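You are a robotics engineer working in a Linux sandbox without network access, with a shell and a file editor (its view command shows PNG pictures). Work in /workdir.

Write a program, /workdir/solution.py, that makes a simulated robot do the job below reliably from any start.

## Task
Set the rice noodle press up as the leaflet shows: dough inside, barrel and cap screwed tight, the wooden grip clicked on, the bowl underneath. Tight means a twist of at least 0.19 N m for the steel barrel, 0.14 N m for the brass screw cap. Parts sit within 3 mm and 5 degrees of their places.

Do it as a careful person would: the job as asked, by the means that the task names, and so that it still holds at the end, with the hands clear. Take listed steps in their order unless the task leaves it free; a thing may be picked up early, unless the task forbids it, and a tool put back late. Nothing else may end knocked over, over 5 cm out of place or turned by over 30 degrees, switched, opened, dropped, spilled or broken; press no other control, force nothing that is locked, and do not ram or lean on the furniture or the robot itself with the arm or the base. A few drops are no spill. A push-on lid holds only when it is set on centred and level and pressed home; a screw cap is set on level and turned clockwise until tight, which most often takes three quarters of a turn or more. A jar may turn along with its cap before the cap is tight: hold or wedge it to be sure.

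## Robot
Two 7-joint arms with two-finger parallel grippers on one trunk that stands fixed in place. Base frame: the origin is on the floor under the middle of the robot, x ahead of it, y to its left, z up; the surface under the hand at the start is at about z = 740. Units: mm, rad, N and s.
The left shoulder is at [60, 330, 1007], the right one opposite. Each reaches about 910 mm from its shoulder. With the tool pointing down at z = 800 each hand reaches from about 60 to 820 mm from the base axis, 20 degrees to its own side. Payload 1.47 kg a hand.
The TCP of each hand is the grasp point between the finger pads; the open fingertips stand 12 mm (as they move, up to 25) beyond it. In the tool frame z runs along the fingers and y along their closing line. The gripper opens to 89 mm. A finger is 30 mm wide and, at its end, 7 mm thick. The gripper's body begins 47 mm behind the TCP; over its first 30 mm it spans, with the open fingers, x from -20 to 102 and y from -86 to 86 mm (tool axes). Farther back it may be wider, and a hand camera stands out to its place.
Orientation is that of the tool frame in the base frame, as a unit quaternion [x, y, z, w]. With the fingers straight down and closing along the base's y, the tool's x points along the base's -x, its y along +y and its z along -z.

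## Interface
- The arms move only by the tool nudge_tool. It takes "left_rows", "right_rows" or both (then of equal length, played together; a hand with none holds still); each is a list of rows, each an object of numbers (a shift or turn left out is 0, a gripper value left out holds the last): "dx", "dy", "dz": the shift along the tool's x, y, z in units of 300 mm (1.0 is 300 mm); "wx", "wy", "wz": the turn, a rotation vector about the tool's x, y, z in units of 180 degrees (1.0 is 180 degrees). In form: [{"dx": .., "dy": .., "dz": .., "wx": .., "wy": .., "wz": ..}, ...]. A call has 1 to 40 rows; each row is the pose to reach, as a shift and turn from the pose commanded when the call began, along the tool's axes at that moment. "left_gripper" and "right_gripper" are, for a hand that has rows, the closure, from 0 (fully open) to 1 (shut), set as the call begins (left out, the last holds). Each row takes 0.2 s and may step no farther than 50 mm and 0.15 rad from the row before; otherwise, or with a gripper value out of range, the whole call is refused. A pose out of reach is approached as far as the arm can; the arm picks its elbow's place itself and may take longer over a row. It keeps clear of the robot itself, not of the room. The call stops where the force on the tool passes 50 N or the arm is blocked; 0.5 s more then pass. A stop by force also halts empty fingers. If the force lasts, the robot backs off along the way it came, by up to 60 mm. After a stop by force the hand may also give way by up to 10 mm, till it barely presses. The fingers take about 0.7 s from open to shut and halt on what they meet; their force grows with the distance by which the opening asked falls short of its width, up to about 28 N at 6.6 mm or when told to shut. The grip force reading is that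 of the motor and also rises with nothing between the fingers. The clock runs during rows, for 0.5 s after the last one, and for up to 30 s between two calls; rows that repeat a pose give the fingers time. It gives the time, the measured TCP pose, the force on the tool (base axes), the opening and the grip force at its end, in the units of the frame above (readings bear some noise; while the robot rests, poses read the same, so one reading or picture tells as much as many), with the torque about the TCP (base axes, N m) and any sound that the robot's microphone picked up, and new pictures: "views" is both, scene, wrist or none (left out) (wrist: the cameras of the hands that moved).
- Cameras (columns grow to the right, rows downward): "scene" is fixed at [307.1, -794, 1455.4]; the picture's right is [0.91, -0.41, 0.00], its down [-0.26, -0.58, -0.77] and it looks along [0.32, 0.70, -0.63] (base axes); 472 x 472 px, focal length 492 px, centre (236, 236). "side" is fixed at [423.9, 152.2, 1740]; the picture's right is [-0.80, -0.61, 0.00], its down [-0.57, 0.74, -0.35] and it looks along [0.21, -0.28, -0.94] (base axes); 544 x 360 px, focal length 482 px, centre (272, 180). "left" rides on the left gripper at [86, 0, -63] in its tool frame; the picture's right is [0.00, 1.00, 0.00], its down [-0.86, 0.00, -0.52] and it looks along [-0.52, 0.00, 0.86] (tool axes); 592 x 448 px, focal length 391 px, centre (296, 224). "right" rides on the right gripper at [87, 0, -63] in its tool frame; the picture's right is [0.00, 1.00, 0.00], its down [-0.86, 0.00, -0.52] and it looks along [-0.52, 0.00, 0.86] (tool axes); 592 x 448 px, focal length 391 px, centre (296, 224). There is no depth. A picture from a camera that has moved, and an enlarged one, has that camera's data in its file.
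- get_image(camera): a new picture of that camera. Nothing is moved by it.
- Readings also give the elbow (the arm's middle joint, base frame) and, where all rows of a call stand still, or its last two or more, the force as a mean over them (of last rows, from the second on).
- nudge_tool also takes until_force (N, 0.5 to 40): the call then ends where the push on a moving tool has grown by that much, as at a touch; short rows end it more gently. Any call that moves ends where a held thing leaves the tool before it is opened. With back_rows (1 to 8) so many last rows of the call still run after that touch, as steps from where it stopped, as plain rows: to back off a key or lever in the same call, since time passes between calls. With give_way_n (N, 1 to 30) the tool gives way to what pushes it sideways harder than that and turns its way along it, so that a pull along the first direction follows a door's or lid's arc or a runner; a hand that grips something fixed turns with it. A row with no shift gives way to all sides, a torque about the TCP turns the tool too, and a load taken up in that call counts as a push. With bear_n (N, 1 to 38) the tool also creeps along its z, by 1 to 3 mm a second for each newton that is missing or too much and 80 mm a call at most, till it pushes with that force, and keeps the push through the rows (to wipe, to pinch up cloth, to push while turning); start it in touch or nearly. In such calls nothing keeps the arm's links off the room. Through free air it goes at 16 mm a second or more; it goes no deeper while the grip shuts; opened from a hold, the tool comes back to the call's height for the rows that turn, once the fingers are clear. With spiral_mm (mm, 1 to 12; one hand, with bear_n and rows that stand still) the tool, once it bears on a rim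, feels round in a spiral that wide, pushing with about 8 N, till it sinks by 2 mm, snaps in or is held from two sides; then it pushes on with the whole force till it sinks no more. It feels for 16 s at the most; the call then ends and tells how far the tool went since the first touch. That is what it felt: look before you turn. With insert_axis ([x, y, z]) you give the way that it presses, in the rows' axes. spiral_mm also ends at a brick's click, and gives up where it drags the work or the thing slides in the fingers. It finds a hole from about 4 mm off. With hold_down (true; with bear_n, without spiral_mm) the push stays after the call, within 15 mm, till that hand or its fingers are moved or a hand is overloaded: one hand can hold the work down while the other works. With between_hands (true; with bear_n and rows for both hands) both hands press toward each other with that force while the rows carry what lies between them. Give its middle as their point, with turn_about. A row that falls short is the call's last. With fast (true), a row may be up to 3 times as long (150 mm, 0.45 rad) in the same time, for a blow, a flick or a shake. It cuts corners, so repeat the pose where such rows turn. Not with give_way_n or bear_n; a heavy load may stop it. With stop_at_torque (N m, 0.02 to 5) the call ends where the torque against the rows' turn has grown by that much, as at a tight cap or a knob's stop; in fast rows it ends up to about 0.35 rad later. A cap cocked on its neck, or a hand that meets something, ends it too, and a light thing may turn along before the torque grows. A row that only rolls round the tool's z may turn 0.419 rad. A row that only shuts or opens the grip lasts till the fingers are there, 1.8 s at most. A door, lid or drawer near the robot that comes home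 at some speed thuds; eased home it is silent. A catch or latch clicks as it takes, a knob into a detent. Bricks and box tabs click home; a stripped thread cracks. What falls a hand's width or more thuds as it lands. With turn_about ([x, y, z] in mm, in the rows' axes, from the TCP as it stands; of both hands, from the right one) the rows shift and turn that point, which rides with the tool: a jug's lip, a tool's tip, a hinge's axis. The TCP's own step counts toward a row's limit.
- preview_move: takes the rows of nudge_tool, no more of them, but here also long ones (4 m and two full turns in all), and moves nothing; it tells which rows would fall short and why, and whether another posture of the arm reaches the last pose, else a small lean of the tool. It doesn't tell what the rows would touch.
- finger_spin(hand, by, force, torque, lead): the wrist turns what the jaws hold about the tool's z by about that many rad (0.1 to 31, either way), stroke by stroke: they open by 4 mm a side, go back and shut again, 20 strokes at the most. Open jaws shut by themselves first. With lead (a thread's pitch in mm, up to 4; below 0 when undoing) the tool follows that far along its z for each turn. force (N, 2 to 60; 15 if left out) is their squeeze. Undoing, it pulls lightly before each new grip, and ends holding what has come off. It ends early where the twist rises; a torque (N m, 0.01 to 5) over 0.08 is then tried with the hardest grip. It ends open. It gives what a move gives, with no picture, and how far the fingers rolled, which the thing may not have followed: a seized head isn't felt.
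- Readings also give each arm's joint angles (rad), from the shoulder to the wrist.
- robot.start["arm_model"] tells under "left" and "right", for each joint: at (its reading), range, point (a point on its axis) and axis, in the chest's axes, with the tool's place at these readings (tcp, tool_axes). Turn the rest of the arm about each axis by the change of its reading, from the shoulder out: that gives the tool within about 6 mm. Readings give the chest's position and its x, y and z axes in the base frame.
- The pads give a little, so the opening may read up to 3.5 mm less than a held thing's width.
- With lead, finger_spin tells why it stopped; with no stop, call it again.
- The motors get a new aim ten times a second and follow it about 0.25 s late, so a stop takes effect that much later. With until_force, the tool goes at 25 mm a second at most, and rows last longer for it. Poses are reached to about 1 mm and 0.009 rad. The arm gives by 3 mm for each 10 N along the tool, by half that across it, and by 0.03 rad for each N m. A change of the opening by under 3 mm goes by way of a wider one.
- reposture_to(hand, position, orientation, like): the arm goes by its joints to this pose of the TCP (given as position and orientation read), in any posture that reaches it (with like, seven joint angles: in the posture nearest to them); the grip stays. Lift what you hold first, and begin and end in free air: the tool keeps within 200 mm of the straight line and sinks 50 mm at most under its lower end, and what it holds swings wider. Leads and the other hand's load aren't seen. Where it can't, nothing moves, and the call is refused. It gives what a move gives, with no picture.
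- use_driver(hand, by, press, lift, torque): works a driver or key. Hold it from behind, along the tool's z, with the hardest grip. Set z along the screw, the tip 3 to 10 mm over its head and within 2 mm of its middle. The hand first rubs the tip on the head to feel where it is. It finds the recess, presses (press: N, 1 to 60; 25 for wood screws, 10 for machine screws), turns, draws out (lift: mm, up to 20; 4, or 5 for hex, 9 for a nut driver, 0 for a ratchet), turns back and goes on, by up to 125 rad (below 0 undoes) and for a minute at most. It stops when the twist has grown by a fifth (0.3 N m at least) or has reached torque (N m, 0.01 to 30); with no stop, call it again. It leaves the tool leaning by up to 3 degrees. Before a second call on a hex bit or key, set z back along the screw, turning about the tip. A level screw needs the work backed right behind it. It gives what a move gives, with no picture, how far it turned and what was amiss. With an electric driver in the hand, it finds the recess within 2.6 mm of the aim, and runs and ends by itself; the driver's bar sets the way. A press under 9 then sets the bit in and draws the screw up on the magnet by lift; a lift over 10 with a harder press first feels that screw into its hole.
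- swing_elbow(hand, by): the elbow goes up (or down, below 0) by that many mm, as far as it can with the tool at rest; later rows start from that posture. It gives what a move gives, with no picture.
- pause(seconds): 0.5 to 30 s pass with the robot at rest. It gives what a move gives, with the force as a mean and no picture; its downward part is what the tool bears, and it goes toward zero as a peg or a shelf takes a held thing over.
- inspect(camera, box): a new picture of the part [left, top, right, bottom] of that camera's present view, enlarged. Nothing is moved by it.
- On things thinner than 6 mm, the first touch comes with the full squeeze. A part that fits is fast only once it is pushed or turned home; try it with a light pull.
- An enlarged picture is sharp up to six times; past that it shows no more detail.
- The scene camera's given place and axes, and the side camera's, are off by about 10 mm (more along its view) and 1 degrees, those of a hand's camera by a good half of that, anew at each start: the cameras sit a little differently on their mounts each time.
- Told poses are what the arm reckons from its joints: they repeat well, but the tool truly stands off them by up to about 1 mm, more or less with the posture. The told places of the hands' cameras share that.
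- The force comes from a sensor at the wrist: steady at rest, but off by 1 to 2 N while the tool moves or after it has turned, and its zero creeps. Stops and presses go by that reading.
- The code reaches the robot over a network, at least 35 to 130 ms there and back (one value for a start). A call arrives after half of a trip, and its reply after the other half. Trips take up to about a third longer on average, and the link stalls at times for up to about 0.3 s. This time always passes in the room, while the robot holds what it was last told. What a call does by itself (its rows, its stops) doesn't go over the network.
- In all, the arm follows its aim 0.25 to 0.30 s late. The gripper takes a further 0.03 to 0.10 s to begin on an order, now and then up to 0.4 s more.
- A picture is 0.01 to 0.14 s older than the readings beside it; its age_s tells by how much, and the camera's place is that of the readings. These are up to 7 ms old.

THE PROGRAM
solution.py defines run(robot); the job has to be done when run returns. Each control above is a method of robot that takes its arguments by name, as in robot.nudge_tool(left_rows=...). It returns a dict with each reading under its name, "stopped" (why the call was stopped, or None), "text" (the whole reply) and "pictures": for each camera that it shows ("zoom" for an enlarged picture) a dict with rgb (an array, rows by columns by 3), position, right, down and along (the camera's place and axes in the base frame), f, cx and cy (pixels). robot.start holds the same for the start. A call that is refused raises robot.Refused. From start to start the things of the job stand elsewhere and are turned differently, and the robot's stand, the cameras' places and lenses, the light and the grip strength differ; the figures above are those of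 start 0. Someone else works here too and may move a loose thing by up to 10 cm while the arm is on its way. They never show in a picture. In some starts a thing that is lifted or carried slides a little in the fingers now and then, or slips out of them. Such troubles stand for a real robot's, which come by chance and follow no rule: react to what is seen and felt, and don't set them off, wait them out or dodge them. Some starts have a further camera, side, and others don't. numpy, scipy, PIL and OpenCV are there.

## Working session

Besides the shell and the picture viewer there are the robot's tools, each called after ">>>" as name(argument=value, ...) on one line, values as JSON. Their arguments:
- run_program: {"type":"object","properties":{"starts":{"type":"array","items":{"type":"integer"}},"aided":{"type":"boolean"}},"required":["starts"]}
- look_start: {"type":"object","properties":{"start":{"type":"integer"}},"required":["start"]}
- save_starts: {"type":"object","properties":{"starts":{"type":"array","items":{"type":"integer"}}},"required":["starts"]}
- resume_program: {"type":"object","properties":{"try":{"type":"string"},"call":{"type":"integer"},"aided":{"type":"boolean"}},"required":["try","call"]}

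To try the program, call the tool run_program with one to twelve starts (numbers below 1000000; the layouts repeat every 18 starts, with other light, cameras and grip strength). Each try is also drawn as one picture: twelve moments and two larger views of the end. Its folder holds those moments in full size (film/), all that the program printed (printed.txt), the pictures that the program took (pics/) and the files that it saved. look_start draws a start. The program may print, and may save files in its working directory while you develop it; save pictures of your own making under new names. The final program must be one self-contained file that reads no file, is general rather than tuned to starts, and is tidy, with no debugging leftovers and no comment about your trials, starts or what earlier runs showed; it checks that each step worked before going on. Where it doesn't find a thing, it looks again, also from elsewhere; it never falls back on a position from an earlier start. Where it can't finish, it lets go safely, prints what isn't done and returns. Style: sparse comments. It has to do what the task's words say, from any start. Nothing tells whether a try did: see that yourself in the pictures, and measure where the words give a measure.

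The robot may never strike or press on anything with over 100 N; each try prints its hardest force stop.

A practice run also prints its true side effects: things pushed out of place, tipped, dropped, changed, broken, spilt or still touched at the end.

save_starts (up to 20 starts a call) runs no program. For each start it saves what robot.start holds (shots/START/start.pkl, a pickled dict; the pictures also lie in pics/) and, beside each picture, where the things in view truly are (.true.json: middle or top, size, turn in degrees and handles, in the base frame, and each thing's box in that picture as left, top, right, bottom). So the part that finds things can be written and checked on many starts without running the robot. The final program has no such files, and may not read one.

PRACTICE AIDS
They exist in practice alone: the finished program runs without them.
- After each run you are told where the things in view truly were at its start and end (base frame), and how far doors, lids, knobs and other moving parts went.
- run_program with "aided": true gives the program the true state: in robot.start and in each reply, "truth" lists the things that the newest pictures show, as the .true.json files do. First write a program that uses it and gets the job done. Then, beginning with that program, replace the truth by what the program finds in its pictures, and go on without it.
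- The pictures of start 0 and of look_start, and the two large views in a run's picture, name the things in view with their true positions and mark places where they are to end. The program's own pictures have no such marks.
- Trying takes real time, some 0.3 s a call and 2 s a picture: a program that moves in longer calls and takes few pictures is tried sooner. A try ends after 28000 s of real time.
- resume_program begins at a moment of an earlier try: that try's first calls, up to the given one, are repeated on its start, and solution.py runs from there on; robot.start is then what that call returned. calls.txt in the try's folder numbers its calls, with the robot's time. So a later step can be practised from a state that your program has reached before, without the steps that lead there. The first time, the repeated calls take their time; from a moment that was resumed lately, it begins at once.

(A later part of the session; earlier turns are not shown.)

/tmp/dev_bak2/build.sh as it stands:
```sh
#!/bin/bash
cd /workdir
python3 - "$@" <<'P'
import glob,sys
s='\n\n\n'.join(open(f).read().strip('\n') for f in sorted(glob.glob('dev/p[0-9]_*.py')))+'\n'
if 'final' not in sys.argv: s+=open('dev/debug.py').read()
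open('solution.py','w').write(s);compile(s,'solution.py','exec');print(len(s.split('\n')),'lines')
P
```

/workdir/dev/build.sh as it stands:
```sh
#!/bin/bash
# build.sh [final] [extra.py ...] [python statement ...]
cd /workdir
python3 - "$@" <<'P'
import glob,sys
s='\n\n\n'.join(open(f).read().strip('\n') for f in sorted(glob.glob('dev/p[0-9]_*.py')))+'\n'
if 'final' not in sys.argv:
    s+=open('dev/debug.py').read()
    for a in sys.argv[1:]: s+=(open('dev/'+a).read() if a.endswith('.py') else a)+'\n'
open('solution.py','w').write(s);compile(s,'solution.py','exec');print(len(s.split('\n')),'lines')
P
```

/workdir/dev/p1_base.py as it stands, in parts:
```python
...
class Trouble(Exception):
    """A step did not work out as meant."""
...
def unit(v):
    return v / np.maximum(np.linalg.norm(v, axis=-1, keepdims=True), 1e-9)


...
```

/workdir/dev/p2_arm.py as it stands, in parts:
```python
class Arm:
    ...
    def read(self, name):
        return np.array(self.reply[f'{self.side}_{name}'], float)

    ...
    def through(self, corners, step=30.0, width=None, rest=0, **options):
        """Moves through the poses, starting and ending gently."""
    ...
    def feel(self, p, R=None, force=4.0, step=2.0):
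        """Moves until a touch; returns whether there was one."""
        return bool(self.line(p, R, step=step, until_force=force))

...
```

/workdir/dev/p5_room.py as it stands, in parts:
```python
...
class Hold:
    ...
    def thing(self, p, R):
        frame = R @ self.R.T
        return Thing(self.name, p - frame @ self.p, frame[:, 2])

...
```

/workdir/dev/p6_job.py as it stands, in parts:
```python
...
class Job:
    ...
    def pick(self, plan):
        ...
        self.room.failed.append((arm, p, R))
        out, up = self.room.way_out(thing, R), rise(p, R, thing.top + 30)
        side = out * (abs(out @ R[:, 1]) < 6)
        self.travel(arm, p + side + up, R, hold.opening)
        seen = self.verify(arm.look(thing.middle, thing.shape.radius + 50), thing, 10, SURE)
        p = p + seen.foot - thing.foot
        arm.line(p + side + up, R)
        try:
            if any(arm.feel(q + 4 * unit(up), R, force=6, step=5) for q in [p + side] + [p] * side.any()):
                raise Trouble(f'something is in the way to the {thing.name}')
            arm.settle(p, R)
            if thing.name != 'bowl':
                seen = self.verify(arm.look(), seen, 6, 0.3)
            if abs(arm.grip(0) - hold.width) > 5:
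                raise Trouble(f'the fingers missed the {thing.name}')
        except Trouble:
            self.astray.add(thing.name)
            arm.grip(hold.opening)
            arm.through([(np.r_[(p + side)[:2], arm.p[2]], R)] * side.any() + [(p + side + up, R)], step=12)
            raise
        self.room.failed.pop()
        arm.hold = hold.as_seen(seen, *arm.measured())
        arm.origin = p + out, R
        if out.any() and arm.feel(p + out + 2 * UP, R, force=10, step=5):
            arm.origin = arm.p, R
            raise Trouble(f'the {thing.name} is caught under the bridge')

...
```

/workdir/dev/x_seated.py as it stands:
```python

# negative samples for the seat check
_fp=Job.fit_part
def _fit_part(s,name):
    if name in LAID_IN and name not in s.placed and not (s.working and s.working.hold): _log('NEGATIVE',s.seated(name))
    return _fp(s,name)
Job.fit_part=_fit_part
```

```bash
cd /workdir; python3 - <<'P'
p='/workdir/dev/p6_job.py';s=open(p).read()
def rep(a,b):
    global s
    assert s.count(a)==1,(s.count(a),a)
    s=s.replace(a,b)
rep('''            if any(arm.feel(q + 4 * unit(up), R, force=6, step=5) for q in [p + side] + [p] * side.any()):
                raise Trouble(f'something is in the way to the {thing.name}')
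''','''            for stop in (p + side, p) if side.any() else (p,):
                if arm.feel(stop + 4 * unit(up), R, force=6, step=5):
                    raise Trouble(f'something is in the way to the {thing.name}')
''')
rep('''            arm.through([(np.r_[(p + side)[:2], arm.p[2]], R)] * side.any() + [(p + side + up, R)], step=12)
''','''            back = unit(side) * ((p + side - arm.p) @ unit(side))
            arm.through([(arm.p + back, R), (p + side + up, R)], step=12)
''')
open(p,'w').write(s)
P
for s in 2 5 15; do echo == $s; grep -v '^  *File\|^    [a-z ~^]' runs/020_start$s/log.txt | cut -c1-220; done; dev/build.sh x_seated.py
```

```text
== 2
   0    0.0  > survey
  30   78.0  plate[638.  227.2 740. ]^0 s0.98 m42 bowl[ 624.6 -448.   740. ]^0 s0.92 m70 cap[ 596.  -263.2  740. ]^0 s1.00 m49 disc[458.8 242.6 740. ]^0 s0.84 m41 grip[ 917.1 -286.6  740. ]^0 s0.97 m25 barrel[690.  333.2
  30   78.0  left [649.01  -0.21   0.  ] [-0.41 -5.34  3.7  -0.    0.   -0.  ]
  30   78.0  right [650.07  -0.05   0.  ] [  2.53   4.35 -13.71   0.01   0.    -0.01]
  30   78.0  > ready dough
  30   78.0    > search dough
  30   78.0      > examine dough [641.2 138.  762.5]
  38   97.9      < examine dough[639.8 163.8 758.4]^90 s0.96 m62 | err [-1.3 -0.7  0.5] tilt 90 age 0
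  38   97.9    < search True 
  38   97.9    > onward dough[639.8 163.8 758. ]^90 s0.96 m62
  38   97.9    > staging dough[639.8 163.8 758. ]^90 s0.96 m62
  38   97.9      > onward dough[500. 120. 740.]^0 s0.00 m0
  38   97.9      < onward plan(R hold(dough 0.16 o51) yaw 0.9 cost 0.2 -> dough[649.   -0.2 937. ]^0 s0.00 m0) 
  38   97.9      > onward dough[500.  40. 740.]^0 s0.00 m0
  38   97.9      < onward plan(R hold(dough 0.16 o51) yaw 0.7 cost 0.2 -> dough[649.   -0.2 937. ]^0 s0.00 m0) 
  38   97.9      > onward dough[540. 340. 740.]^0 s0.00 m0
  38   97.9      < onward plan(L hold(dough 0.24 o51) yaw 0.0 cost 0.2 -> dough[649.   -0.2 937. ]^0 s0.00 m0) 
  38   97.9      > onward dough[440.  80. 740.]^0 s0.00 m0
  38   97.9      < onward plan(R hold(dough 0.16 o51) yaw 0.9 cost 0.2 -> dough[649.   -0.2 937. ]^0 s0.00 m0) 
  38   97.9      > onward dough[580. 400. 740.]^0 s0.00 m0
  38   97.9      < onward plan(L hold(dough 0.24 o51) yaw 0.2 cost 0.2 -> dough[649.   -0.2 937. ]^0 s0.00 m0) 
  38   97.9      > onward dough[440.   0. 740.]^0 s0.00 m0
  38   97.9      < onward plan(R hold(dough 0.16 o51) yaw 0.7 cost 0.2 -> dough[649.   -0.2 937. ]^0 s0.00 m0) 
  38   97.9  ! ready no hand can get at the dough
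  38   97.9  > ready dough
  38   97.9    > onward dough[639.8 163.8 758. ]^90 s0.96 m62
  38   97.9    > staging dough[639.8 163.8 758. ]^90 s0.96 m62
  38   97.9      > onward dough[500. 120. 740.]^0 s0.00 m0
  38   97.9      < onward plan(R hold(dough 0.16 o51) yaw 0.9 cost 0.2 -> dough[649.   -0.2 937. ]^0 s0.00 m0) 
  38   97.9      > onward dough[500.  40. 740.]^0 s0.00 m0
  38   97.9      < onward plan(R hold(dough 0.16 o51) yaw 0.7 cost 0.2 -> dough[649.   -0.2 937. ]^0 s0.00 m0) 
  38   97.9      > onward dough[540. 340. 740.]^0 s0.00 m0
  38   97.9      < onward plan(L hold(dough 0.24 o51) yaw 0.0 cost 0.2 -> dough[649.   -0.2 937. ]^0 s0.00 m0) 
  38   97.9      > onward dough[440.  80. 740.]^0 s0.00 m0
  38   97.9      < onward plan(R hold(dough 0.16 o51) yaw 0.9 cost 0.2 -> dough[649.   -0.2 937. ]^0 s0.00 m0) 
  38   97.9      > onward dough[580. 400. 740.]^0 s0.00 m0
  38   97.9      < onward plan(L hold(dough 0.24 o51) yaw 0.2 cost 0.2 -> dough[649.   -0.2 937. ]^0 s0.00 m0) 
  38   97.9      > onward dough[440.   0. 740.]^0 s0.00 m0
  38   97.9      < onward plan(R hold(dough 0.16 o51) yaw 0.7 cost 0.2 -> dough[649.   -0.2 937. ]^0 s0.00 m0) 
  38   97.9  ! ready no hand can get at the dough
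  38   97.9  > ready dough
  38   97.9    > onward dough[639.8 163.8 758. ]^90 s0.96 m62
  38   97.9    > staging dough[639.8 163.8 758. ]^90 s0.96 m62
  38   97.9      > onward dough[500. 120. 740.]^0 s0.00 m0
  38   97.9      < onward plan(R hold(dough 0.16 o51) yaw 0.9 cost 0.2 -> dough[649.   -0.2 937. ]^0 s0.00 m0) 
  38   97.9      > onward dough[500.  40. 740.]^0 s0.00 m0
  38   97.9      < onward plan(R hold(dough 0.16 o51) yaw 0.7 cost 0.2 -> dough[649.   -0.2 937. ]^0 s0.00 m0) 
  38   97.9      > onward dough[540. 340. 740.]^0 s0.00 m0
  38   97.9      < onward plan(L hold(dough 0.24 o51) yaw 0.0 cost 0.2 -> dough[649.   -0.2 937. ]^0 s0.00 m0) 
  38   97.9      > onward dough[440.  80. 740.]^0 s0.00 m0
  38   97.9      < onward plan(R hold(dough 0.16 o51) yaw 0.9 cost 0.2 -> dough[649.   -0.2 937. ]^0 s0.00 m0) 
  38   97.9      > onward dough[580. 400. 740.]^0 s0.00 m0
  38   97.9      < onward plan(L hold(dough 0.24 o51) yaw 0.2 cost 0.2 -> dough[649.   -0.2 937. ]^0 s0.00 m0) 
  38   97.9      > onward dough[440.   0. 740.]^0 s0.00 m0
  38   97.9      < onward plan(R hold(dough 0.16 o51) yaw 0.7 cost 0.2 -> dough[649.   -0.2 937. ]^0 s0.00 m0) 
  38   97.9  ! ready no hand can get at the dough
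  38   97.9  > ready dough
  38   97.9    > onward dough[639.8 163.8 758. ]^90 s0.96 m62
  38   97.9    > staging dough[639.8 163.8 758. ]^90 s0.96 m62
  38   97.9      > onward dough[500. 120. 740.]^0 s0.00 m0
  38   97.9      < onward plan(R hold(dough 0.16 o51) yaw 0.9 cost 0.2 -> dough[649.   -0.2 937. ]^0 s0.00 m0) 
  38   97.9      > onward dough[500.  40. 740.]^0 s0.00 m0
  38   97.9      < onward plan(R hold(dough 0.16 o51) yaw 0.7 cost 0.2 -> dough[649.   -0.2 937. ]^0 s0.00 m0) 
  38   97.9      > onward dough[540. 340. 740.]^0 s0.00 m0
  38   97.9      < onward plan(L hold(dough 0.24 o51) yaw 0.0 cost 0.2 -> dough[649.   -0.2 937. ]^0 s0.00 m0) 
  38   97.9      > onward dough[440.  80. 740.]^0 s0.00 m0
  38   97.9      < onward plan(R hold(dough 0.16 o51) yaw 0.9 cost 0.2 -> dough[649.   -0.2 937. ]^0 s0.00 m0) 
  38   97.9      > onward dough[580. 400. 740.]^0 s0.00 m0
  38   97.9      < onward plan(L hold(dough 0.24 o51) yaw 0.2 cost 0.2 -> dough[649.   -0.2 937. ]^0 s0.00 m0) 
  38   97.9      > onward dough[440.   0. 740.]^0 s0.00 m0
  38   97.9      < onward plan(R hold(dough 0.16 o51) yaw 0.7 cost 0.2 -> dough[649.   -0.2 937. ]^0 s0.00 m0) 
  38   97.9  ! ready no hand can get at the dough
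  38   97.9  > ready plunger
  38   97.9    > onward plunger[ 523.4 -118.   740. ]^0 s0.80 m17
  38   97.9    < onward plan(L hold(plunger 0.24 o27) yaw -0.7 cost 0.2 -> plunger[649.   -0.2 937. ]^0 s0.00 m0) 
  38   97.9  > ready cap
  38   97.9    > onward cap[ 596.  -263.2  740. ]^0 s1.00 m49
  38   97.9    < onward plan(R hold(cap 0.24 o73) yaw 0.2 cost 0.2 -> cap[649.   -0.2 987. ]^0 s0.00 m0) 
  38   97.9  > ready grip
  38   97.9    > onward grip[ 917.1 -286.6  740. ]^0 s0.97 m25
  38   97.9    > staging grip[ 917.1 -286.6  740. ]^0 s0.97 m25
  38   97.9      > onward grip[500.   0. 740.]^0 s0.00 m0
  38   97.9      < onward plan(L hold(grip 0.24 o63) yaw -0.7 cost 0.2 -> grip[649.   -0.2 987. ]^0 s0.00 m0) 
  38   97.9      > onward grip[480.  80. 740.]^0 s0.00 m0
  38   97.9      < onward plan(L hold(grip 0.24 o63) yaw -0.5 cost 0.2 -> grip[649.   -0.2 987. ]^0 s0.00 m0) 
  38   97.9      > onward grip[440. -40. 740.]^0 s0.00 m0
  38   97.9      < onward plan(R hold(grip 0.24 o63) yaw 0.7 cost 0.2 -> grip[649.   -0.2 987. ]^0 s0.00 m0) 
  38   97.9      > onward grip[520. 140. 740.]^0 s0.00 m0
  38   97.9      < onward plan(L hold(grip 0.24 o63) yaw -0.3 cost 0.2 -> grip[649.   -0.2 987. ]^0 s0.00 m0) 
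  38   97.9      > onward grip[540. 340. 740.]^0 s0.00 m0
  38   97.9      < onward plan(L hold(grip 0.24 o63) yaw 0.0 cost 0.2 -> grip[649.   -0.2 987. ]^0 s0.00 m0) 
  38   97.9      > onward grip[440. 140. 740.]^0 s0.00 m0
  38   97.9      < onward plan(R hold(grip 0.24 o63) yaw 0.9 cost 0.2 -> grip[649.   -0.2 987. ]^0 s0.00 m0) 
  38   97.9    < staging plan(R hold(grip 0.96 o63) yaw 0.3 cost 5.8 -> grip[500.   0. 740.]^0 s0.00 m0) 
  38   97.9    > pick plan(R hold(grip 0.96 o63) yaw 0.3 cost 5.8 -> grip[500.   0. 740.]^0 s0.00 m0)
  42  139.4      fit verify grip s=0.99 m=58 foot [ 916.8 -286.5  740. ] d [-0.3  0.2  0. ] da 0.000 lean 0.0 | err [-0.2 -0.5  0. ] prior [ 0.1 -0.6  0. ] tilt 0
  43  140.4    ! pick can't multiply sequence by non-int of type 'numpy.bool'
  43  140.4  ! ready can't multiply sequence by non-int of type 'numpy.bool'
  43  140.4  Traceback (most recent call last):
TypeError: can't multiply sequence by non-int of type 'numpy.bool'

== 5
   0    0.0  > survey
  30   77.9  plate[731.4 212.  740. ]^0 s1.00 m47 bowl[ 506.6 -372.6  740. ]^0 s1.00 m48 cap[540.  -89.4 740. ]^0 s0.96 m22 disc[582.8 226.8 740. ]^0 s1.00 m65 grip[ 690.  -191.4  740. ]^0 s0.98 m49 barrel[697.2 341.2 74
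  30   77.9  left [650.64   1.65  -0.  ] [ 1.28  7.95 -8.5  -0.01  0.01  0.  ]
  30   77.9  right [650.45   0.24   0.  ] [ 0.05  4.67  0.06 -0.   -0.   -0.  ]
  30   77.9  > ready dough
  30   77.9    > search dough
  30   77.9      > examine dough [752.1 112.  762.5]
  38   97.8      < examine dough[751.8 113.  740.8]^0 s0.96 m63 | err [0.8 2.  1.3] tilt 0 age 0
  38   97.8    < search True 
  38   97.8    > onward dough[751.8 113.  740. ]^0 s0.96 m63
  38   97.8    < onward plan(L hold(dough 0.24 o51) yaw -0.3 cost 0.2 -> dough[650.6   1.7 937. ]^0 s0.00 m0) 
  38   97.8  > ready plunger
  38   97.8    > onward plunger[712.3  20.  740. ]^0 s0.78 m37
  38   97.8    < onward plan(L hold(plunger 0.40 o20) yaw -1.7 cost 7.3 -> plunger[650.6   1.7 937. ]^0 s0.00 m0) 
  38   97.8  > ready cap
  38   97.8    > onward cap[540.  -89.4 740. ]^0 s0.96 m22
  38   97.8    < onward plan(L hold(cap 0.24 o73) yaw -0.7 cost 0.2 -> cap[650.6   1.7 987. ]^0 s0.00 m0) 
  38   97.8  > ready grip
  38   97.8    > onward grip[ 690.  -191.4  740. ]^0 s0.98 m49
  38   97.8    < onward plan(R hold(grip 0.24 o63) yaw 0.2 cost 0.2 -> grip[650.6   1.7 987. ]^0 s0.00 m0) 
  38   97.8  > seated disc
  42  113.2    fit seated disc s=0.00 m=18 foot [650.6   1.7 820.5] d [ 0.   0.  -4.5] da 0.000 lean 0.0 | err [  68.6 -223.3   80.5] prior [  68.6 -223.3   85. ] tilt 0
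  42  113.2  < seated False 
  42  113.2  NEGATIVE False
  42  113.2  > fit_part disc
  42  113.2    > ready disc
  42  113.2      > onward disc[582.8 226.8 740. ]^0 s1.00 m65
  42  113.2      < onward plan(L hold(disc 0.08 o57) yaw -0.2 cost 0.0 -> disc[650.6   1.7 849. ]^0 s0.00 m0) 
  42  113.2    > pick plan(L hold(disc 0.08 o57) yaw -0.2 cost 0.0 -> disc[650.6   1.7 849. ]^0 s0.00 m0)
  44  117.0      fit verify disc s=0.00 m=-20 foot [582.4 228.6 740. ] d [-0.3  1.9  0. ] da 0.000 lean 0.0 | err [ 69.4 -12.4   0. ] prior [ 69.8 -14.2   0. ] tilt 0
  44  117.0    ! pick the disc is not where it was
  44  117.0  ! fit_part the disc is not where it was
  44  117.0  > seated disc
  48  126.1    fit seated disc s=0.00 m=17 foot [650.6   1.7 820. ] d [ 0.  0. -5.] da 0.000 lean 0.0 | err [ 137.6 -239.3   80. ] prior [ 137.6 -239.3   85. ] tilt 0
  48  126.1  < seated False 
  48  126.1  NEGATIVE False
  48  126.1  > fit_part disc
  48  126.1    > ready disc
  48  126.1      > search disc
  48  126.1        > examine disc [582.8 226.8 748. ]
  56  146.0        < examine disc[512.8 242.7 740.3]^0 s1.00 m87 | err [-0.2  1.7  0.3] tilt 0 age 0
  56  146.0        > examine disc [512.8 242.7 748.3]
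  64  172.6        < examine disc[513.2 242.3 741. ]^0 s1.00 m91 | err [0.2 1.3 1. ] tilt 0 age 0
  64  172.6      < search True 
  64  172.6      > onward disc[513.2 242.3 740. ]^0 s1.00 m91
  64  172.6      < onward plan(L hold(disc 0.08 o57) yaw -0.2 cost 0.0 -> disc[650.6   1.7 849. ]^0 s0.00 m0) 
  64  172.6    > pick plan(L hold(disc 0.08 o57) yaw -0.2 cost 0.0 -> disc[650.6   1.7 849. ]^0 s0.00 m0)
  66  182.6      fit verify disc s=1.00 m=69 foot [511.6 243.1 740. ] d [-1.6  0.8  0. ] da 0.000 lean 0.0 | err [-1.4  2.1  0. ] prior [0.2 1.3 0. ] tilt 0
  67  183.6    ! pick can't multiply sequence by non-int of type 'numpy.bool'
  67  183.6  ! fit_part can't multiply sequence by non-int of type 'numpy.bool'
  67  183.6  Traceback (most recent call last):
TypeError: can't multiply sequence by non-int of type 'numpy.bool'

== 15
   0    0.0  > survey
  30   75.9  plate[656.  176.8 740. ]^0 s0.88 m41 bowl[ 662.6 -362.   740. ]^0 s0.95 m105 cap[739.4  16.6 740. ]^0 s1.00 m86 disc[607.4 298.6 740. ]^0 s1.00 m48 grip[521.4  59.4 740. ]^0 s1.00 m24 barrel[494.8 218.9 740.
  30   75.9  left [649.85  -0.05  -0.  ] [-4.5  -2.19  1.63  0.01  0.01  0.01]
  30   75.9  right [650.12  -0.04   0.  ] [ -1.76   1.54 -12.69  -0.01   0.01   0.  ]
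  30   75.9  > ready dough
  30   75.9    > search dough
  30   75.9      > examine dough [598.5 192.1 762.5]
  38   95.6      < examine dough[608.5 189.5 744.9]^15 s0.92 m73 | err [-0.4 -0.4  0.6] tilt 14 age 0
  38   95.6    < search True 
  38   95.6    > onward dough[608.5 189.5 744. ]^15 s0.92 m73
  38   95.6    > staging dough[608.5 189.5 744. ]^15 s0.92 m73
  38   95.6      > onward dough[500. 360. 740.]^0 s0.00 m0
  38   95.6      < onward plan(L hold(dough 0.24 o51) yaw 0.0 cost 0.2 -> dough[649.8  -0.1 937. ]^0 s0.00 m0) 
  38   95.6      > onward dough[600. 420. 740.]^0 s0.00 m0
  38   95.6      < onward plan(L hold(dough 0.24 o51) yaw 0.2 cost 0.2 -> dough[649.8  -0.1 937. ]^0 s0.00 m0) 
  38   95.6      > onward dough[520. 440. 740.]^0 s0.00 m0
  38   95.6      < onward plan(L hold(dough 0.24 o51) yaw 0.2 cost 0.2 -> dough[649.8  -0.1 937. ]^0 s0.00 m0) 
  38   95.6      > onward dough[440. 400. 740.]^0 s0.00 m0
  38   95.6      < onward plan(L hold(dough 0.16 o51) yaw 1.2 cost 0.7 -> dough[649.8  -0.1 937. ]^0 s0.00 m0) 
  38   95.6      > onward dough[480. -60. 740.]^0 s0.00 m0
  38   95.6      < onward plan(R hold(dough 0.24 o51) yaw 0.5 cost 0.2 -> dough[649.8  -0.1 937. ]^0 s0.00 m0) 
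  38   95.6      > onward dough[440. 320. 740.]^0 s0.00 m0
  38   95.6      < onward plan(R hold(dough 0.32 o51) yaw 1.0 cost 0.3 -> dough[649.8  -0.1 937. ]^0 s0.00 m0) 
  38   95.6    < staging plan(L hold(dough 0.00 o51) yaw -0.2 cost 0.1 -> dough[500. 360. 740.]^0 s0.00 m0) 
  38   95.6    > pick plan(L hold(dough 0.00 o51) yaw -0.2 cost 0.1 -> dough[500. 360. 740.]^0 s0.00 m0)
  40  106.4      fit verify dough s=0.97 m=66 foot [607.7 189.8 744.2] d [-0.7  0.3  0.2] da 0.000 lean 15.3 | err [-1.1 -0.1 -0.1] prior [-0.4 -0.4 -0.3] tilt 14
  41  107.3    ! pick can't multiply sequence by non-int of type 'numpy.bool'
  41  107.3  ! ready can't multiply sequence by non-int of type 'numpy.bool'
  41  107.3  Traceback (most recent call last):
TypeError: can't multiply sequence by non-int of type 'numpy.bool'

1604 lines
```

>>> run_program(starts=[2,5,8,12,14,15], aided=true)

```text
start 2: the program ran to its end; ended at 1300 s after 452 calls; force stops 0; side effects: none; picture: runs/021_start2/film.png
truly, at the start (base frame, mm): brass noodle disc middle [461.0, 244.0, 748.0], turned 25.0 degrees; roll of rice dough middle [642.0, 142.0, 758.0], turned -178.0 degrees; press plunger middle [524.0, -118.0, 782.0], turned -159.0 degrees; blue-rimmed rice bowl middle [624.0, -447.0, 763.0], turned -151.0 degrees; steel barrel middle [691.0, 334.0, 787.0], turned 164.0 degrees; brass screw cap middle [596.0, -263.0, 750.0], turned -106.0 degrees; wooden palm grip middle [917.0, -286.0, 759.0], turned -123.0 degrees; blue dough plate middle [638.0, 228.0, 742.0], turned -99.0 degrees
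truly, at the end (base frame, mm): brass noodle disc middle [650.0, 1.0, 833.0], turned 2.0 degrees; roll of rice dough middle [652.0, -2.0, 863.0], turned 18.0 degrees; press plunger middle [651.0, 1.0, 928.0], turned -149.0 degrees; blue-rimmed rice bowl middle [650.0, 1.0, 763.0], turned -126.0 degrees; steel barrel middle [650.0, 0.0, 873.0], turned -35.0 degrees; brass screw cap middle [650.0, 0.0, 919.0], turned -86.0 degrees; wooden palm grip middle [614.0, -287.0, 761.0], turned -16.0 degrees
t 1300 calls 451

start 5: the program ran to its end; ended at 678 s after 241 calls; force stops 0; side effects: none; picture: runs/021_start5/film.png
truly, at the start (base frame, mm): brass noodle disc middle [582.0, 225.0, 748.0], turned 52.0 degrees; roll of rice dough middle [751.0, 111.0, 762.0], turned -161.0 degrees; press plunger middle [711.0, 19.0, 782.0], turned 146.0 degrees; blue-rimmed rice bowl middle [506.0, -373.0, 763.0], turned -175.0 degrees; steel barrel middle [696.0, 339.0, 787.0], turned 20.0 degrees; brass screw cap middle [539.0, -90.0, 750.0], turned 177.0 degrees; wooden palm grip middle [689.0, -192.0, 759.0], turned 129.0 degrees; blue dough plate middle [730.0, 210.0, 742.0], turned -90.0 degrees
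truly, at the end (base frame, mm): brass noodle disc middle [650.0, 0.0, 833.0], turned 41.0 degrees; roll of rice dough middle [648.0, -2.0, 863.0], turned -170.0 degrees; press plunger middle [649.0, 0.0, 928.0], turned -132.0 degrees; blue-rimmed rice bowl middle [506.0, -373.0, 763.0], turned -175.0 degrees; steel barrel middle [650.0, 0.0, 873.0], turned -16.0 degrees; brass screw cap middle [539.0, -90.0, 750.0], turned 177.0 degrees; wooden palm grip middle [689.0, -192.0, 759.0], turned 129.0 degrees
622, in evidence
    span = int(abs(motion).sum(0).max()) + 12
               ~~~~~~~~~~~~~~~~~~~~~~^^
    return umr_maximum(a, axis, None, out, keepdims, initial, where)
ValueError: zero-size array to reduction operation maximum which has no identity

t 678 calls 241

start 8: the program ran to its end; ended at 640 s after 246 calls; force stops 0; side effects: none; picture: runs/021_start8/film.png
truly, at the start (base frame, mm): brass noodle disc middle [749.0, 332.0, 748.0], turned -84.0 degrees; roll of rice dough middle [449.0, 480.0, 762.0], turned -111.0 degrees; press plunger middle [807.0, 58.0, 782.0], turned 71.0 degrees; blue-rimmed rice bowl middle [573.0, -87.0, 763.0], turned -176.0 degrees; steel barrel middle [585.0, 311.0, 787.0], turned -159.0 degrees; brass screw cap middle [598.0, 96.0, 750.0], turned 76.0 degrees; wooden palm grip middle [769.0, 178.0, 759.0], turned 171.0 degrees
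truly, at the end (base frame, mm): brass noodle disc middle [649.0, 300.0, 833.0], turned -82.0 degrees; roll of rice dough middle [651.0, 298.0, 863.0], turned -130.0 degrees; press plunger middle [649.0, 300.0, 928.0], turned 87.0 degrees; blue-rimmed rice bowl middle [613.0, -14.0, 763.0], turned 180.0 degrees; steel barrel middle [650.0, 300.0, 873.0], turned -159.0 degrees; brass screw cap middle [650.0, 300.0, 919.0], turned 103.0 degrees; wooden palm grip middle [493.0, 39.0, 759.0], turned -51.0 degrees
622, in evidence
    span = int(abs(motion).sum(0).max()) + 12
               ~~~~~~~~~~~~~~~~~~~~~~^^
    return umr_maximum(a, axis, None, out, keepdims, initial, where)
ValueError: zero-size array to reduction operation maximum which has no identity

t 640 calls 246

start 12: the program ran to its end; ended at 547 s after 208 calls; force stops 0; side effects: none; picture: runs/021_start12/film.png
truly, at the start (base frame, mm): brass noodle disc middle [621.0, 256.0, 748.0], turned -165.0 degrees; roll of rice dough middle [557.0, 183.0, 762.0], turned 120.0 degrees; press plunger middle [747.0, 46.0, 782.0], turned 77.0 degrees; blue-rimmed rice bowl middle [743.0, -359.0, 763.0], turned -160.0 degrees; steel barrel middle [503.0, 329.0, 787.0], turned -76.0 degrees; brass screw cap middle [740.0, -194.0, 750.0], turned 157.0 degrees; wooden palm grip middle [487.0, -302.0, 759.0], turned -118.0 degrees
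truly, at the end (base frame, mm): brass noodle disc middle [650.0, 0.0, 833.0], turned 176.0 degrees; roll of rice dough middle [650.0, -2.0, 863.0], turned 116.0 degrees; press plunger middle [650.0, 1.0, 928.0], turned 106.0 degrees; blue-rimmed rice bowl middle [651.0, 1.0, 763.0], turned -142.0 degrees; steel barrel middle [650.0, 0.0, 873.0], turned -107.0 degrees; brass screw cap middle [650.0, 0.0, 919.0], turned 177.0 degrees; wooden palm grip middle [750.0, -287.0, 761.0], turned -124.0 degrees
t 546 calls 208

start 14: the program ran to its end; ended at 611 s after 231 calls; force stops 0; side effects: none; picture: runs/021_start14/film.png
truly, at the start (base frame, mm): brass noodle disc middle [602.0, 168.0, 748.0], turned -140.0 degrees; roll of rice dough middle [472.0, 272.0, 762.0], turned -133.0 degrees; press plunger middle [503.0, 70.0, 782.0], turned -81.0 degrees; blue-rimmed rice bowl middle [532.0, -268.0, 763.0], turned -140.0 degrees; steel barrel middle [755.0, 26.0, 787.0], turned -116.0 degrees; brass screw cap middle [514.0, -31.0, 750.0], turned -69.0 degrees; wooden palm grip middle [714.0, -195.0, 759.0], turned 151.0 degrees; blue dough plate middle [730.0, 210.0, 742.0], turned -90.0 degrees
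truly, at the end (base frame, mm): brass noodle disc middle [650.0, 0.0, 833.0], turned -163.0 degrees; press plunger middle [649.0, -1.0, 928.0], turned -81.0 degrees; blue-rimmed rice bowl middle [650.0, 1.0, 763.0], turned -129.0 degrees; steel barrel middle [650.0, 0.0, 873.0], turned -125.0 degrees; brass screw cap middle [650.0, 0.0, 919.0], turned -57.0 degrees; wooden palm grip middle [471.0, -63.0, 759.0], turned 171.0 degrees
t 611 calls 231

start 15: the program ran to its end; ended at 600 s after 235 calls; force stops 0; side effects: none; picture: runs/021_start15/film.png
truly, at the start (base frame, mm): brass noodle disc middle [607.0, 299.0, 748.0], turned -79.0 degrees; roll of rice dough middle [603.0, 191.0, 766.0], turned 56.0 degrees; press plunger middle [763.0, -122.0, 782.0], turned -2.0 degrees; blue-rimmed rice bowl middle [662.0, -362.0, 763.0], turned 47.0 degrees; steel barrel middle [495.0, 218.0, 787.0], turned -20.0 degrees; brass screw cap middle [740.0, 17.0, 750.0], turned 87.0 degrees; wooden palm grip middle [522.0, 59.0, 759.0], turned 138.0 degrees; blue dough plate middle [656.0, 177.0, 742.0], turned -92.0 degrees
truly, at the end (base frame, mm): brass noodle disc middle [650.0, 0.0, 833.0], turned -109.0 degrees; roll of rice dough middle [651.0, 3.0, 863.0], turned 27.0 degrees; press plunger middle [650.0, 1.0, 928.0], turned 4.0 degrees; blue-rimmed rice bowl middle [651.0, 0.0, 763.0], turned 64.0 degrees; steel barrel middle [650.0, 0.0, 873.0], turned -40.0 degrees; brass screw cap middle [650.0, 0.0, 919.0], turned 67.0 degrees; wooden palm grip middle [663.0, -198.0, 761.0], turned 142.0 degrees
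t 600 calls 235
```

```bash
cd /workdir; grep -v 'onward' runs/021_start12/log.txt | cut -c1-200 | awk '$1>=68' 
```

```text
  68  152.4    > insert L -0.52
  70  156.8      fit regauge barrel s=0.57 m=74 foot [649.5   0.6 855.9] d [ 0.   0.  -0.3] da 0.000 lean 0.1 | err [-0.5  1.7  0.4] prior [-0.5  1.7  0.7] tilt 0
  73  162.6      stop: row 14 (left hand): touch  [647.5, 2.0, 916.0] [-0.1, -0.1, -1.9] 49.3
  74  162.6      fit regauge barrel s=0.66 m=100 foot [649.7   0.6 831.8] d [0. 0. 0.] da 0.000 lean 0.1 | err [-0.3  0.7  0.3] prior [-0.3  0.7  0.3] tilt 0
  75  163.8    > screw barrel
  77  225.2      spin ['fingers rolled: 12.636', 'strokes: 7', 'stopped: the twist at the wrist rose to the torque asked for']
  78  226.2    < screw True 
  78  226.2  > seated dough
  80  229.4  < seated False 
  80  229.4  NEGATIVE False
  80  229.4  > fit_part dough
  80  229.4    > ready dough
  80  229.4    > pick plan(L hold(dough 0.24 o51) yaw -0.3 cost 0.2 -> dough[650.    0.4 937. ]^0 s0.00 m0)
  82  232.9      fit verify dough s=0.79 m=35 foot [556.2 183.6 740. ] d [-0.3  0.5  0. ] da 0.000 lean 0.0 | err [-0.8  0.6  0.5] prior [-0.5  0.1  0.5] tilt 0
  86  237.3      fit verify dough s=0.82 m=35 foot [556.2 183.6 740. ] d [0. 0. 0.] da 0.000 lean 0.0 | err [-0.8  0.6  0.5] prior [-0.8  0.6  0.5] tilt 0
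  87  238.6    > insert L -0.52
  89  242.3      fit regauge dough s=0.69 m=31 foot [650.7   0.6 936.9] d [ 0.   0.  -0.2] da 0.000 lean 0.2 | err [-0.4  0.7  0.4] prior [-0.4  0.7  0.5] tilt 0
  94  250.1      fit regauge dough s=0.51 m=29 foot [650.4  -0.  897.3] d [ 0.   0.  -0.5] da 0.000 lean 0.2 | err [-0.7  1.  -0.2] prior [-0.7  1.   0.2] tilt 0
  95  251.3    > seated dough
  97  253.4    < seated True 
  97  253.4  > seated plunger
 101  261.4    fit seated rod s=0.30 m=1 foot [650.    0.4 928. ] d [ 0.  0. -3.] da 0.000 lean 0.0 
 101  261.4  < seated False 
 101  261.4  NEGATIVE False
 101  261.4  > fit_part plunger
 101  261.4    > ready plunger
 101  261.4    > pick plan(L hold(plunger 0.40 o27) yaw -1.0 cost 0.7 -> plunger[650.    0.4 937. ]^0 s0.00 m0)
 103  266.2      fit verify plunger s=0.80 m=53 foot [746.6  46.3 740. ] d [0.  0.3 0. ] da 0.000 lean 0.0 | err [-0.4  0.3  0.5] prior [-0.4  0.   0.5] tilt 0
 109  273.4      fit verify plunger s=0.84 m=50 foot [746.8  46.1 740. ] d [ 0.2 -0.2  0. ] da 0.000 lean 0.0 | err [-0.2  0.1  0.5] prior [-0.4  0.3  0.5] tilt 0
 110  274.5    > insert L -0.52
 112  278.2      fit regauge plunger s=0.45 m=26 foot [649.9   0.6 938. ] d [0.  0.  0.8] da 0.000 lean 0.2 | err [-0.   0.8  1.5] prior [-0.   0.8  0.7] tilt 0
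 114  285.6      stop: row 27 (left hand): touch  [641.7, 5.7, 959.1] [-0.1, 0.0, 0.6] 11.5
 115  285.6      fit regauge plunger s=0.31 m=18 foot [650.6   0.2 887.4] d [0.  0.  1.2] da 0.000 lean 0.2 | err [0.7 0.4 1.9] prior [0.7 0.4 0.6] tilt 0
 116  286.9    > seated plunger
 120  294.8      fit seated rod s=0.40 m=8 foot [650.    0.4 932. ] d [0. 0. 1.] da 0.000 lean 0.0 
 120  294.8    < seated True 
 120  294.8  > fit_part cap
 120  294.8    > ready cap
 120  294.8    > pick plan(R hold(cap 0.24 o73) yaw 0.2 cost 0.2 -> cap[650.    0.4 987. ]^0 s0.00 m0)
 123  305.3      fit verify cap s=0.78 m=64 foot [ 739.1 -193.2  740. ] d [-0.3 -0.6  0. ] da 0.000 lean 0.0 | err [-0.9  0.8  0. ] prior [-0.6  1.4  0. ] tilt 0
 127  309.5      fit verify cap s=0.68 m=62 foot [ 739.1 -193.2  740. ] d [0.  0.1 0. ] da 0.000 lean 0.0 | err [-0.9  0.8  0. ] prior [-0.9  0.8  0. ] tilt 0
 128  311.4    > insert R 0.52
 130  315.4      fit regauge cap s=0.67 m=66 foot [649.6   1.5 985.4] d [ 0.   0.  -1.2] da 0.000 lean 0.2 | err [-0.4 -0.5 -1.6] prior [-0.4 -0.5 -0.3] tilt 0
 132  324.9      stop: row 38 (right hand): touch  [645.9, -2.1, 941.5] [0.2, -0.2, -1.7] 57.7
 133  324.9      fit regauge cap s=0.44 m=45 foot [649.8   0.  914.3] d [ 0.   0.  -0.6] da 0.000 lean 0.2 | err [-0.2  0.  -0.7] prior [-0.2  0.  -0.1] tilt 0
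 134  326.1    > screw cap
 138  386.6      spin ['fingers rolled: 12.427', 'strokes: 7', 'stopped: the twist at the wrist rose to the torque asked for']
 139  387.4    < screw True 
 139  387.4  > fit_part grip
 139  387.4    > ready grip
 139  387.4    > pick plan(R hold(grip 0.24 o63) yaw -0.2 cost 0.2 -> grip[649.7   1.  987. ]^0 s0.00 m0)
 141  392.6      fit verify grip s=0.99 m=60 foot [ 486.5 -301.1  740. ] d [ 0.5 -1.1  0. ] da 0.000 lean 0.0 | err [-0.5  0.9  0. ] prior [-1.  2.  0.] tilt 0
 147  399.0      fit verify grip s=0.94 m=55 foot [ 486.4 -301.4  740. ] d [-0.1 -0.3  0. ] da 0.000 lean 0.0 | err [-0.6  0.6  0. ] prior [-0.5  0.9  0. ] tilt 0
 148  400.7    > insert R 0.52
 150  405.2      fit regauge grip s=0.93 m=51 foot [650.3   0.4 986.3] d [ 0.   0.  -0.2] da 0.000 lean 0.1 | err [-0.6 -0.6 -0.7] prior [-0.6 -0.6 -0.5] tilt 0
 152  410.5      stop: row 16 (right hand): touch snap [644.8, -2.5, 998.2] [-0.1, -0.5, 0.1] 47.9
 152  410.5      > click R
 153  411.9      < click True 
 154  412.9  > place_bowl bowl
 154  412.9    > ready bowl
 154  412.9    > pick plan(R hold(bowl 0.12 o30) yaw 1.6 cost 0.9 -> bowl[520.    0.4 740. ]^0 s0.00 m0)
 155  418.1      stop:  pop [740.1, -300.9, 836.9] [-0.4, -0.1, -0.8] 47.9
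 156  418.1      fit verify bowl s=0.64 m=100 foot [ 742.6 -359.1  740. ] d [-0.8 -1.1  0. ] da 0.000 lean 0.0 | err [-0.4 -0.1  0.5] prior [0.4 1.  0.5] tilt 0
 158  420.8      stop: row 6 (right hand): touch  [742.0, -300.1, 824.9] [0.2, 0.4, 1.0] 47.9
 160  423.2    ! pick something is in the way to the bowl
 160  423.2  ! place_bowl something is in the way to the bowl
 160  423.2  > place_bowl bowl
 160  423.2    > search bowl
 160  423.2      > examine bowl [ 743.4 -358.   763.5]
 168  443.0      < examine bowl[ 742.4 -358.   740.4]^0 s0.95 m193 | err [-0.6  1.   0.9] tilt 0 age 0
 168  443.0    < search True 
 168  443.0    > ready bowl
 168  443.0    > pick plan(R hold(bowl -0.00 o30) yaw 1.9 cost 0.9 -> bowl[520.    0.4 740. ]^0 s0.00 m0)
 171  475.9      fit verify bowl s=0.82 m=128 foot [ 742.2 -359.4  740. ] d [-0.2 -1.4  0. ] da 0.000 lean 0.0 | err [-0.8 -0.4  0.5] prior [-0.6  1.   0.5] tilt 0
 175  481.3    > set_down R [487.7  39.3 795.9] R
 177  489.0      stop: row 11 (right hand): touch  [487.9, 39.1, 798.4] [-0.2, -0.6, -1.2] 5.6
 180  491.6      fit verify bowl s=0.80 m=133 foot [517.4   2.  740. ] d [-2.6  2.1  0. ] da 0.000 lean 0.0 | err [-0.6 -1.   0.5] prior [ 2.1 -3.   0.5] tilt 0
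 180  491.6    > slide_bowl
 182  495.8      fit verify bowl s=1.00 m=185 foot [518.2   3.1 740. ] d [0.8 1.1 0. ] da 0.000 lean 0.0 | err [0.2 0.1 0.5] prior [-0.6 -1.   0.5] tilt 0
 188  506.9      fit verify bowl s=0.76 m=68 foot [592.2   1.  740. ] d [2.5 0.  0. ] da 0.000 lean 0.0 | err [ 0.2 -0.   0.5] prior [-2.3 -0.   0.5] tilt 0
 205  535.8    fit place_bowl bowl s=0.83 m=27 foot [650.8   1.4 740. ] d [1.1 0.4 0. ] da 0.000 lean 0.0 | err [-0.2  0.4  0.5] prior [-1.3 -0.   0.5] tilt 0
 205  535.8  > withdraw
 208  546.5    reposture [-0.627, -0.735, 0.094, 2.447, 0.086, 1.227, -0.117] None
```

```bash
cd /workdir; for s in 5 8; do echo == $s; grep -v 'onward' runs/021_start$s/log.txt | grep -v '^    [a-z ~^]' | cut -c1-200 | tail -48; done
```

```text
== 5
 161  430.2    fit seated rod s=0.33 m=2 foot [650.7   1.6 934.5] d [0.  0.  3.5] da 0.000 lean 0.0 
 161  430.2  < seated False 
 161  430.2  NEGATIVE False
 161  430.2  > fit_part plunger
 161  430.2    > ready plunger
 161  430.2      > search plunger
 161  430.2        > seated plunger
 165  439.6          fit seated rod s=0.32 m=1 foot [650.7   1.6 934. ] d [0. 0. 3.] da 0.000 lean 0.0 
 165  439.6        < seated False 
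 165  439.6        > examine plunger [650.7   1.6 785. ]
 173  461.2        < examine plunger[506.8  88.1 814.6]^68 s0.23 m3 | err [-180.7   96.7  -97.6] tilt 0 age 0
 173  461.2        > examine plunger [650.7   1.6 928.5]
 181  489.8        < examine plunger[762.4 146.6 984.9]^109 s0.17 m4 | err [ 79.3 125.4  42.9] tilt 0 age 0
 198  527.7        > examine plunger [ 726. -594.  870.]
 207  552.2        < examine plunger[ 762.4 -676.3  752.8]^94 s0.27 m11 | err [ 114.3 -718.7 -178.2] tilt 0 age 0
 207  552.2        > examine plunger [ 702. -558.  920.]
 215  582.0        < examine plunger[ 760.9 -673.7  757.1]^90 s0.26 m10 | err [ 111.2 -716.2 -170.6] tilt 0 age 0
 215  582.0        > examine plunger [726. 594. 880.]
 224  615.1        < examine plunger[762.7 678.  756. ]^92 s0.25 m9 | err [ 116.5  720.4 -173.2] tilt 0 age 0
 224  615.1        > examine plunger [ 678. -528.  960.]
 233  649.6        < examine plunger[ 750.9 -672.8  755.8]^86 s0.28 m12 | err [ 102.2 -715.2 -169. ] tilt 0 age 0
 233  649.6        > examine plunger [ 751.2 -715.2  759. ]
 241  678.2        ! examine zero-size array to reduction operation maximum which has no identity
 241  678.2      ! search zero-size array to reduction operation maximum which has no identity
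 241  678.2    ! ready zero-size array to reduction operation maximum which has no identity
 241  678.2  ! fit_part zero-size array to reduction operation maximum which has no identity
 241  678.2  Traceback (most recent call last):
  File "solution.py", line 1591, in run
  File "solution.py", line 1510, in run
  File "solution.py", line 1481, in persist
  File "solution.py", line 1601, in _fit_part
  File "solution.py", line 1574, in g
  File "solution.py", line 1416, in fit_part
  File "solution.py", line 1574, in g
  File "solution.py", line 1289, in ready
  File "solution.py", line 1324, in restore
  File "solution.py", line 1574, in g
  File "solution.py", line 1175, in search
  File "solution.py", line 1574, in g
  File "solution.py", line 1164, in examine
  File "solution.py", line 715, in any_pose
  File "solution.py", line 1552, in fit
  File "solution.py", line 640, in fit
  File "solution.py", line 640, in <genexpr>
  File "solution.py", line 622, in evidence
ValueError: zero-size array to reduction operation maximum which has no identity

== 8
 192  475.1  > place_bowl bowl
 192  475.1    > search bowl
 192  475.1      > examine bowl [572.  -86.  763.5]
 202  499.4      < examine bowl[572.  -86.2 741.4]^0 s0.92 m186 | err [-1.  -0.2  1.9] tilt 0 age 0
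 202  499.4    < search True 
 202  499.4    > ready bowl
 202  499.4    > pick plan(L hold(bowl -0.00 o30) yaw 1.0 cost 0.9 -> bowl[519.5 300.1 740. ]^0 s0.00 m0)
 206  532.9      fit verify bowl s=0.40 m=57 foot [568.2 -86.8 740. ] d [-3.8 -0.6  0. ] da 0.000 lean 0.0 | err [-5.8 -1.8 -1.5] prior [-2.  -1.2 -1.5] tilt 3
 206  532.9    ! pick the bowl is not where it was
 206  532.9  ! place_bowl the bowl is not where it was
 206  532.9  > place_bowl bowl
 206  532.9    > search bowl
 206  532.9      > examine bowl [572.  -86.2 763.5]
 207  534.9        stop: row 7 (left hand): the held thing left the tool  [569.4, 30.6, 883.4] [1.4, 1.0, 1.9] 30.1
 207  534.9      ! examine the left arm was stopped on its way back
 224  562.5      > examine bowl [572.  -85.9 763.5]
 232  580.4      < examine bowl[572.  -85.9 741.4]^0 s0.92 m184 | err [-1.   0.1  1.9] tilt 0 age 0
 232  580.4    < search True 
 232  580.4    > ready bowl
 232  580.4    > pick plan(L hold(bowl -0.00 o30) yaw -2.6 cost 0.9 -> bowl[519.5 300.1 740. ]^0 s0.00 m0)
 236  615.7      fit verify bowl s=0.07 m=-15 foot [558.6 -97.8 740. ] d [-13.4 -11.9   0. ] da 0.000 lean 0.0 | err [-54.4 -83.8   0.5] prior [-41.  -71.9   0.5] tilt 0
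 236  615.7    ! pick the bowl is not where it was
 236  615.7  ! place_bowl the bowl is not where it was
 236  615.7  > place_bowl bowl
 236  615.7    > search bowl
 236  615.7      > examine bowl [572.  -85.9 763.5]
 246  640.2      ! examine zero-size array to reduction operation maximum which has no identity
 246  640.2    ! search zero-size array to reduction operation maximum which has no identity
 246  640.2  ! place_bowl zero-size array to reduction operation maximum which has no identity
 246  640.2  Traceback (most recent call last):
  File "solution.py", line 1591, in run
  File "solution.py", line 1510, in run
  File "solution.py", line 1481, in persist
  File "solution.py", line 1574, in g
  File "solution.py", line 1426, in place_bowl
  File "solution.py", line 1324, in restore
  File "solution.py", line 1574, in g
  File "solution.py", line 1175, in search
  File "solution.py", line 1574, in g
  File "solution.py", line 1164, in examine
  File "solution.py", line 712, in any_pose
  File "solution.py", line 1552, in fit
  File "solution.py", line 640, in fit
  File "solution.py", line 640, in <genexpr>
  File "solution.py", line 622, in evidence
ValueError: zero-size array to reduction operation maximum which has no identity
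```

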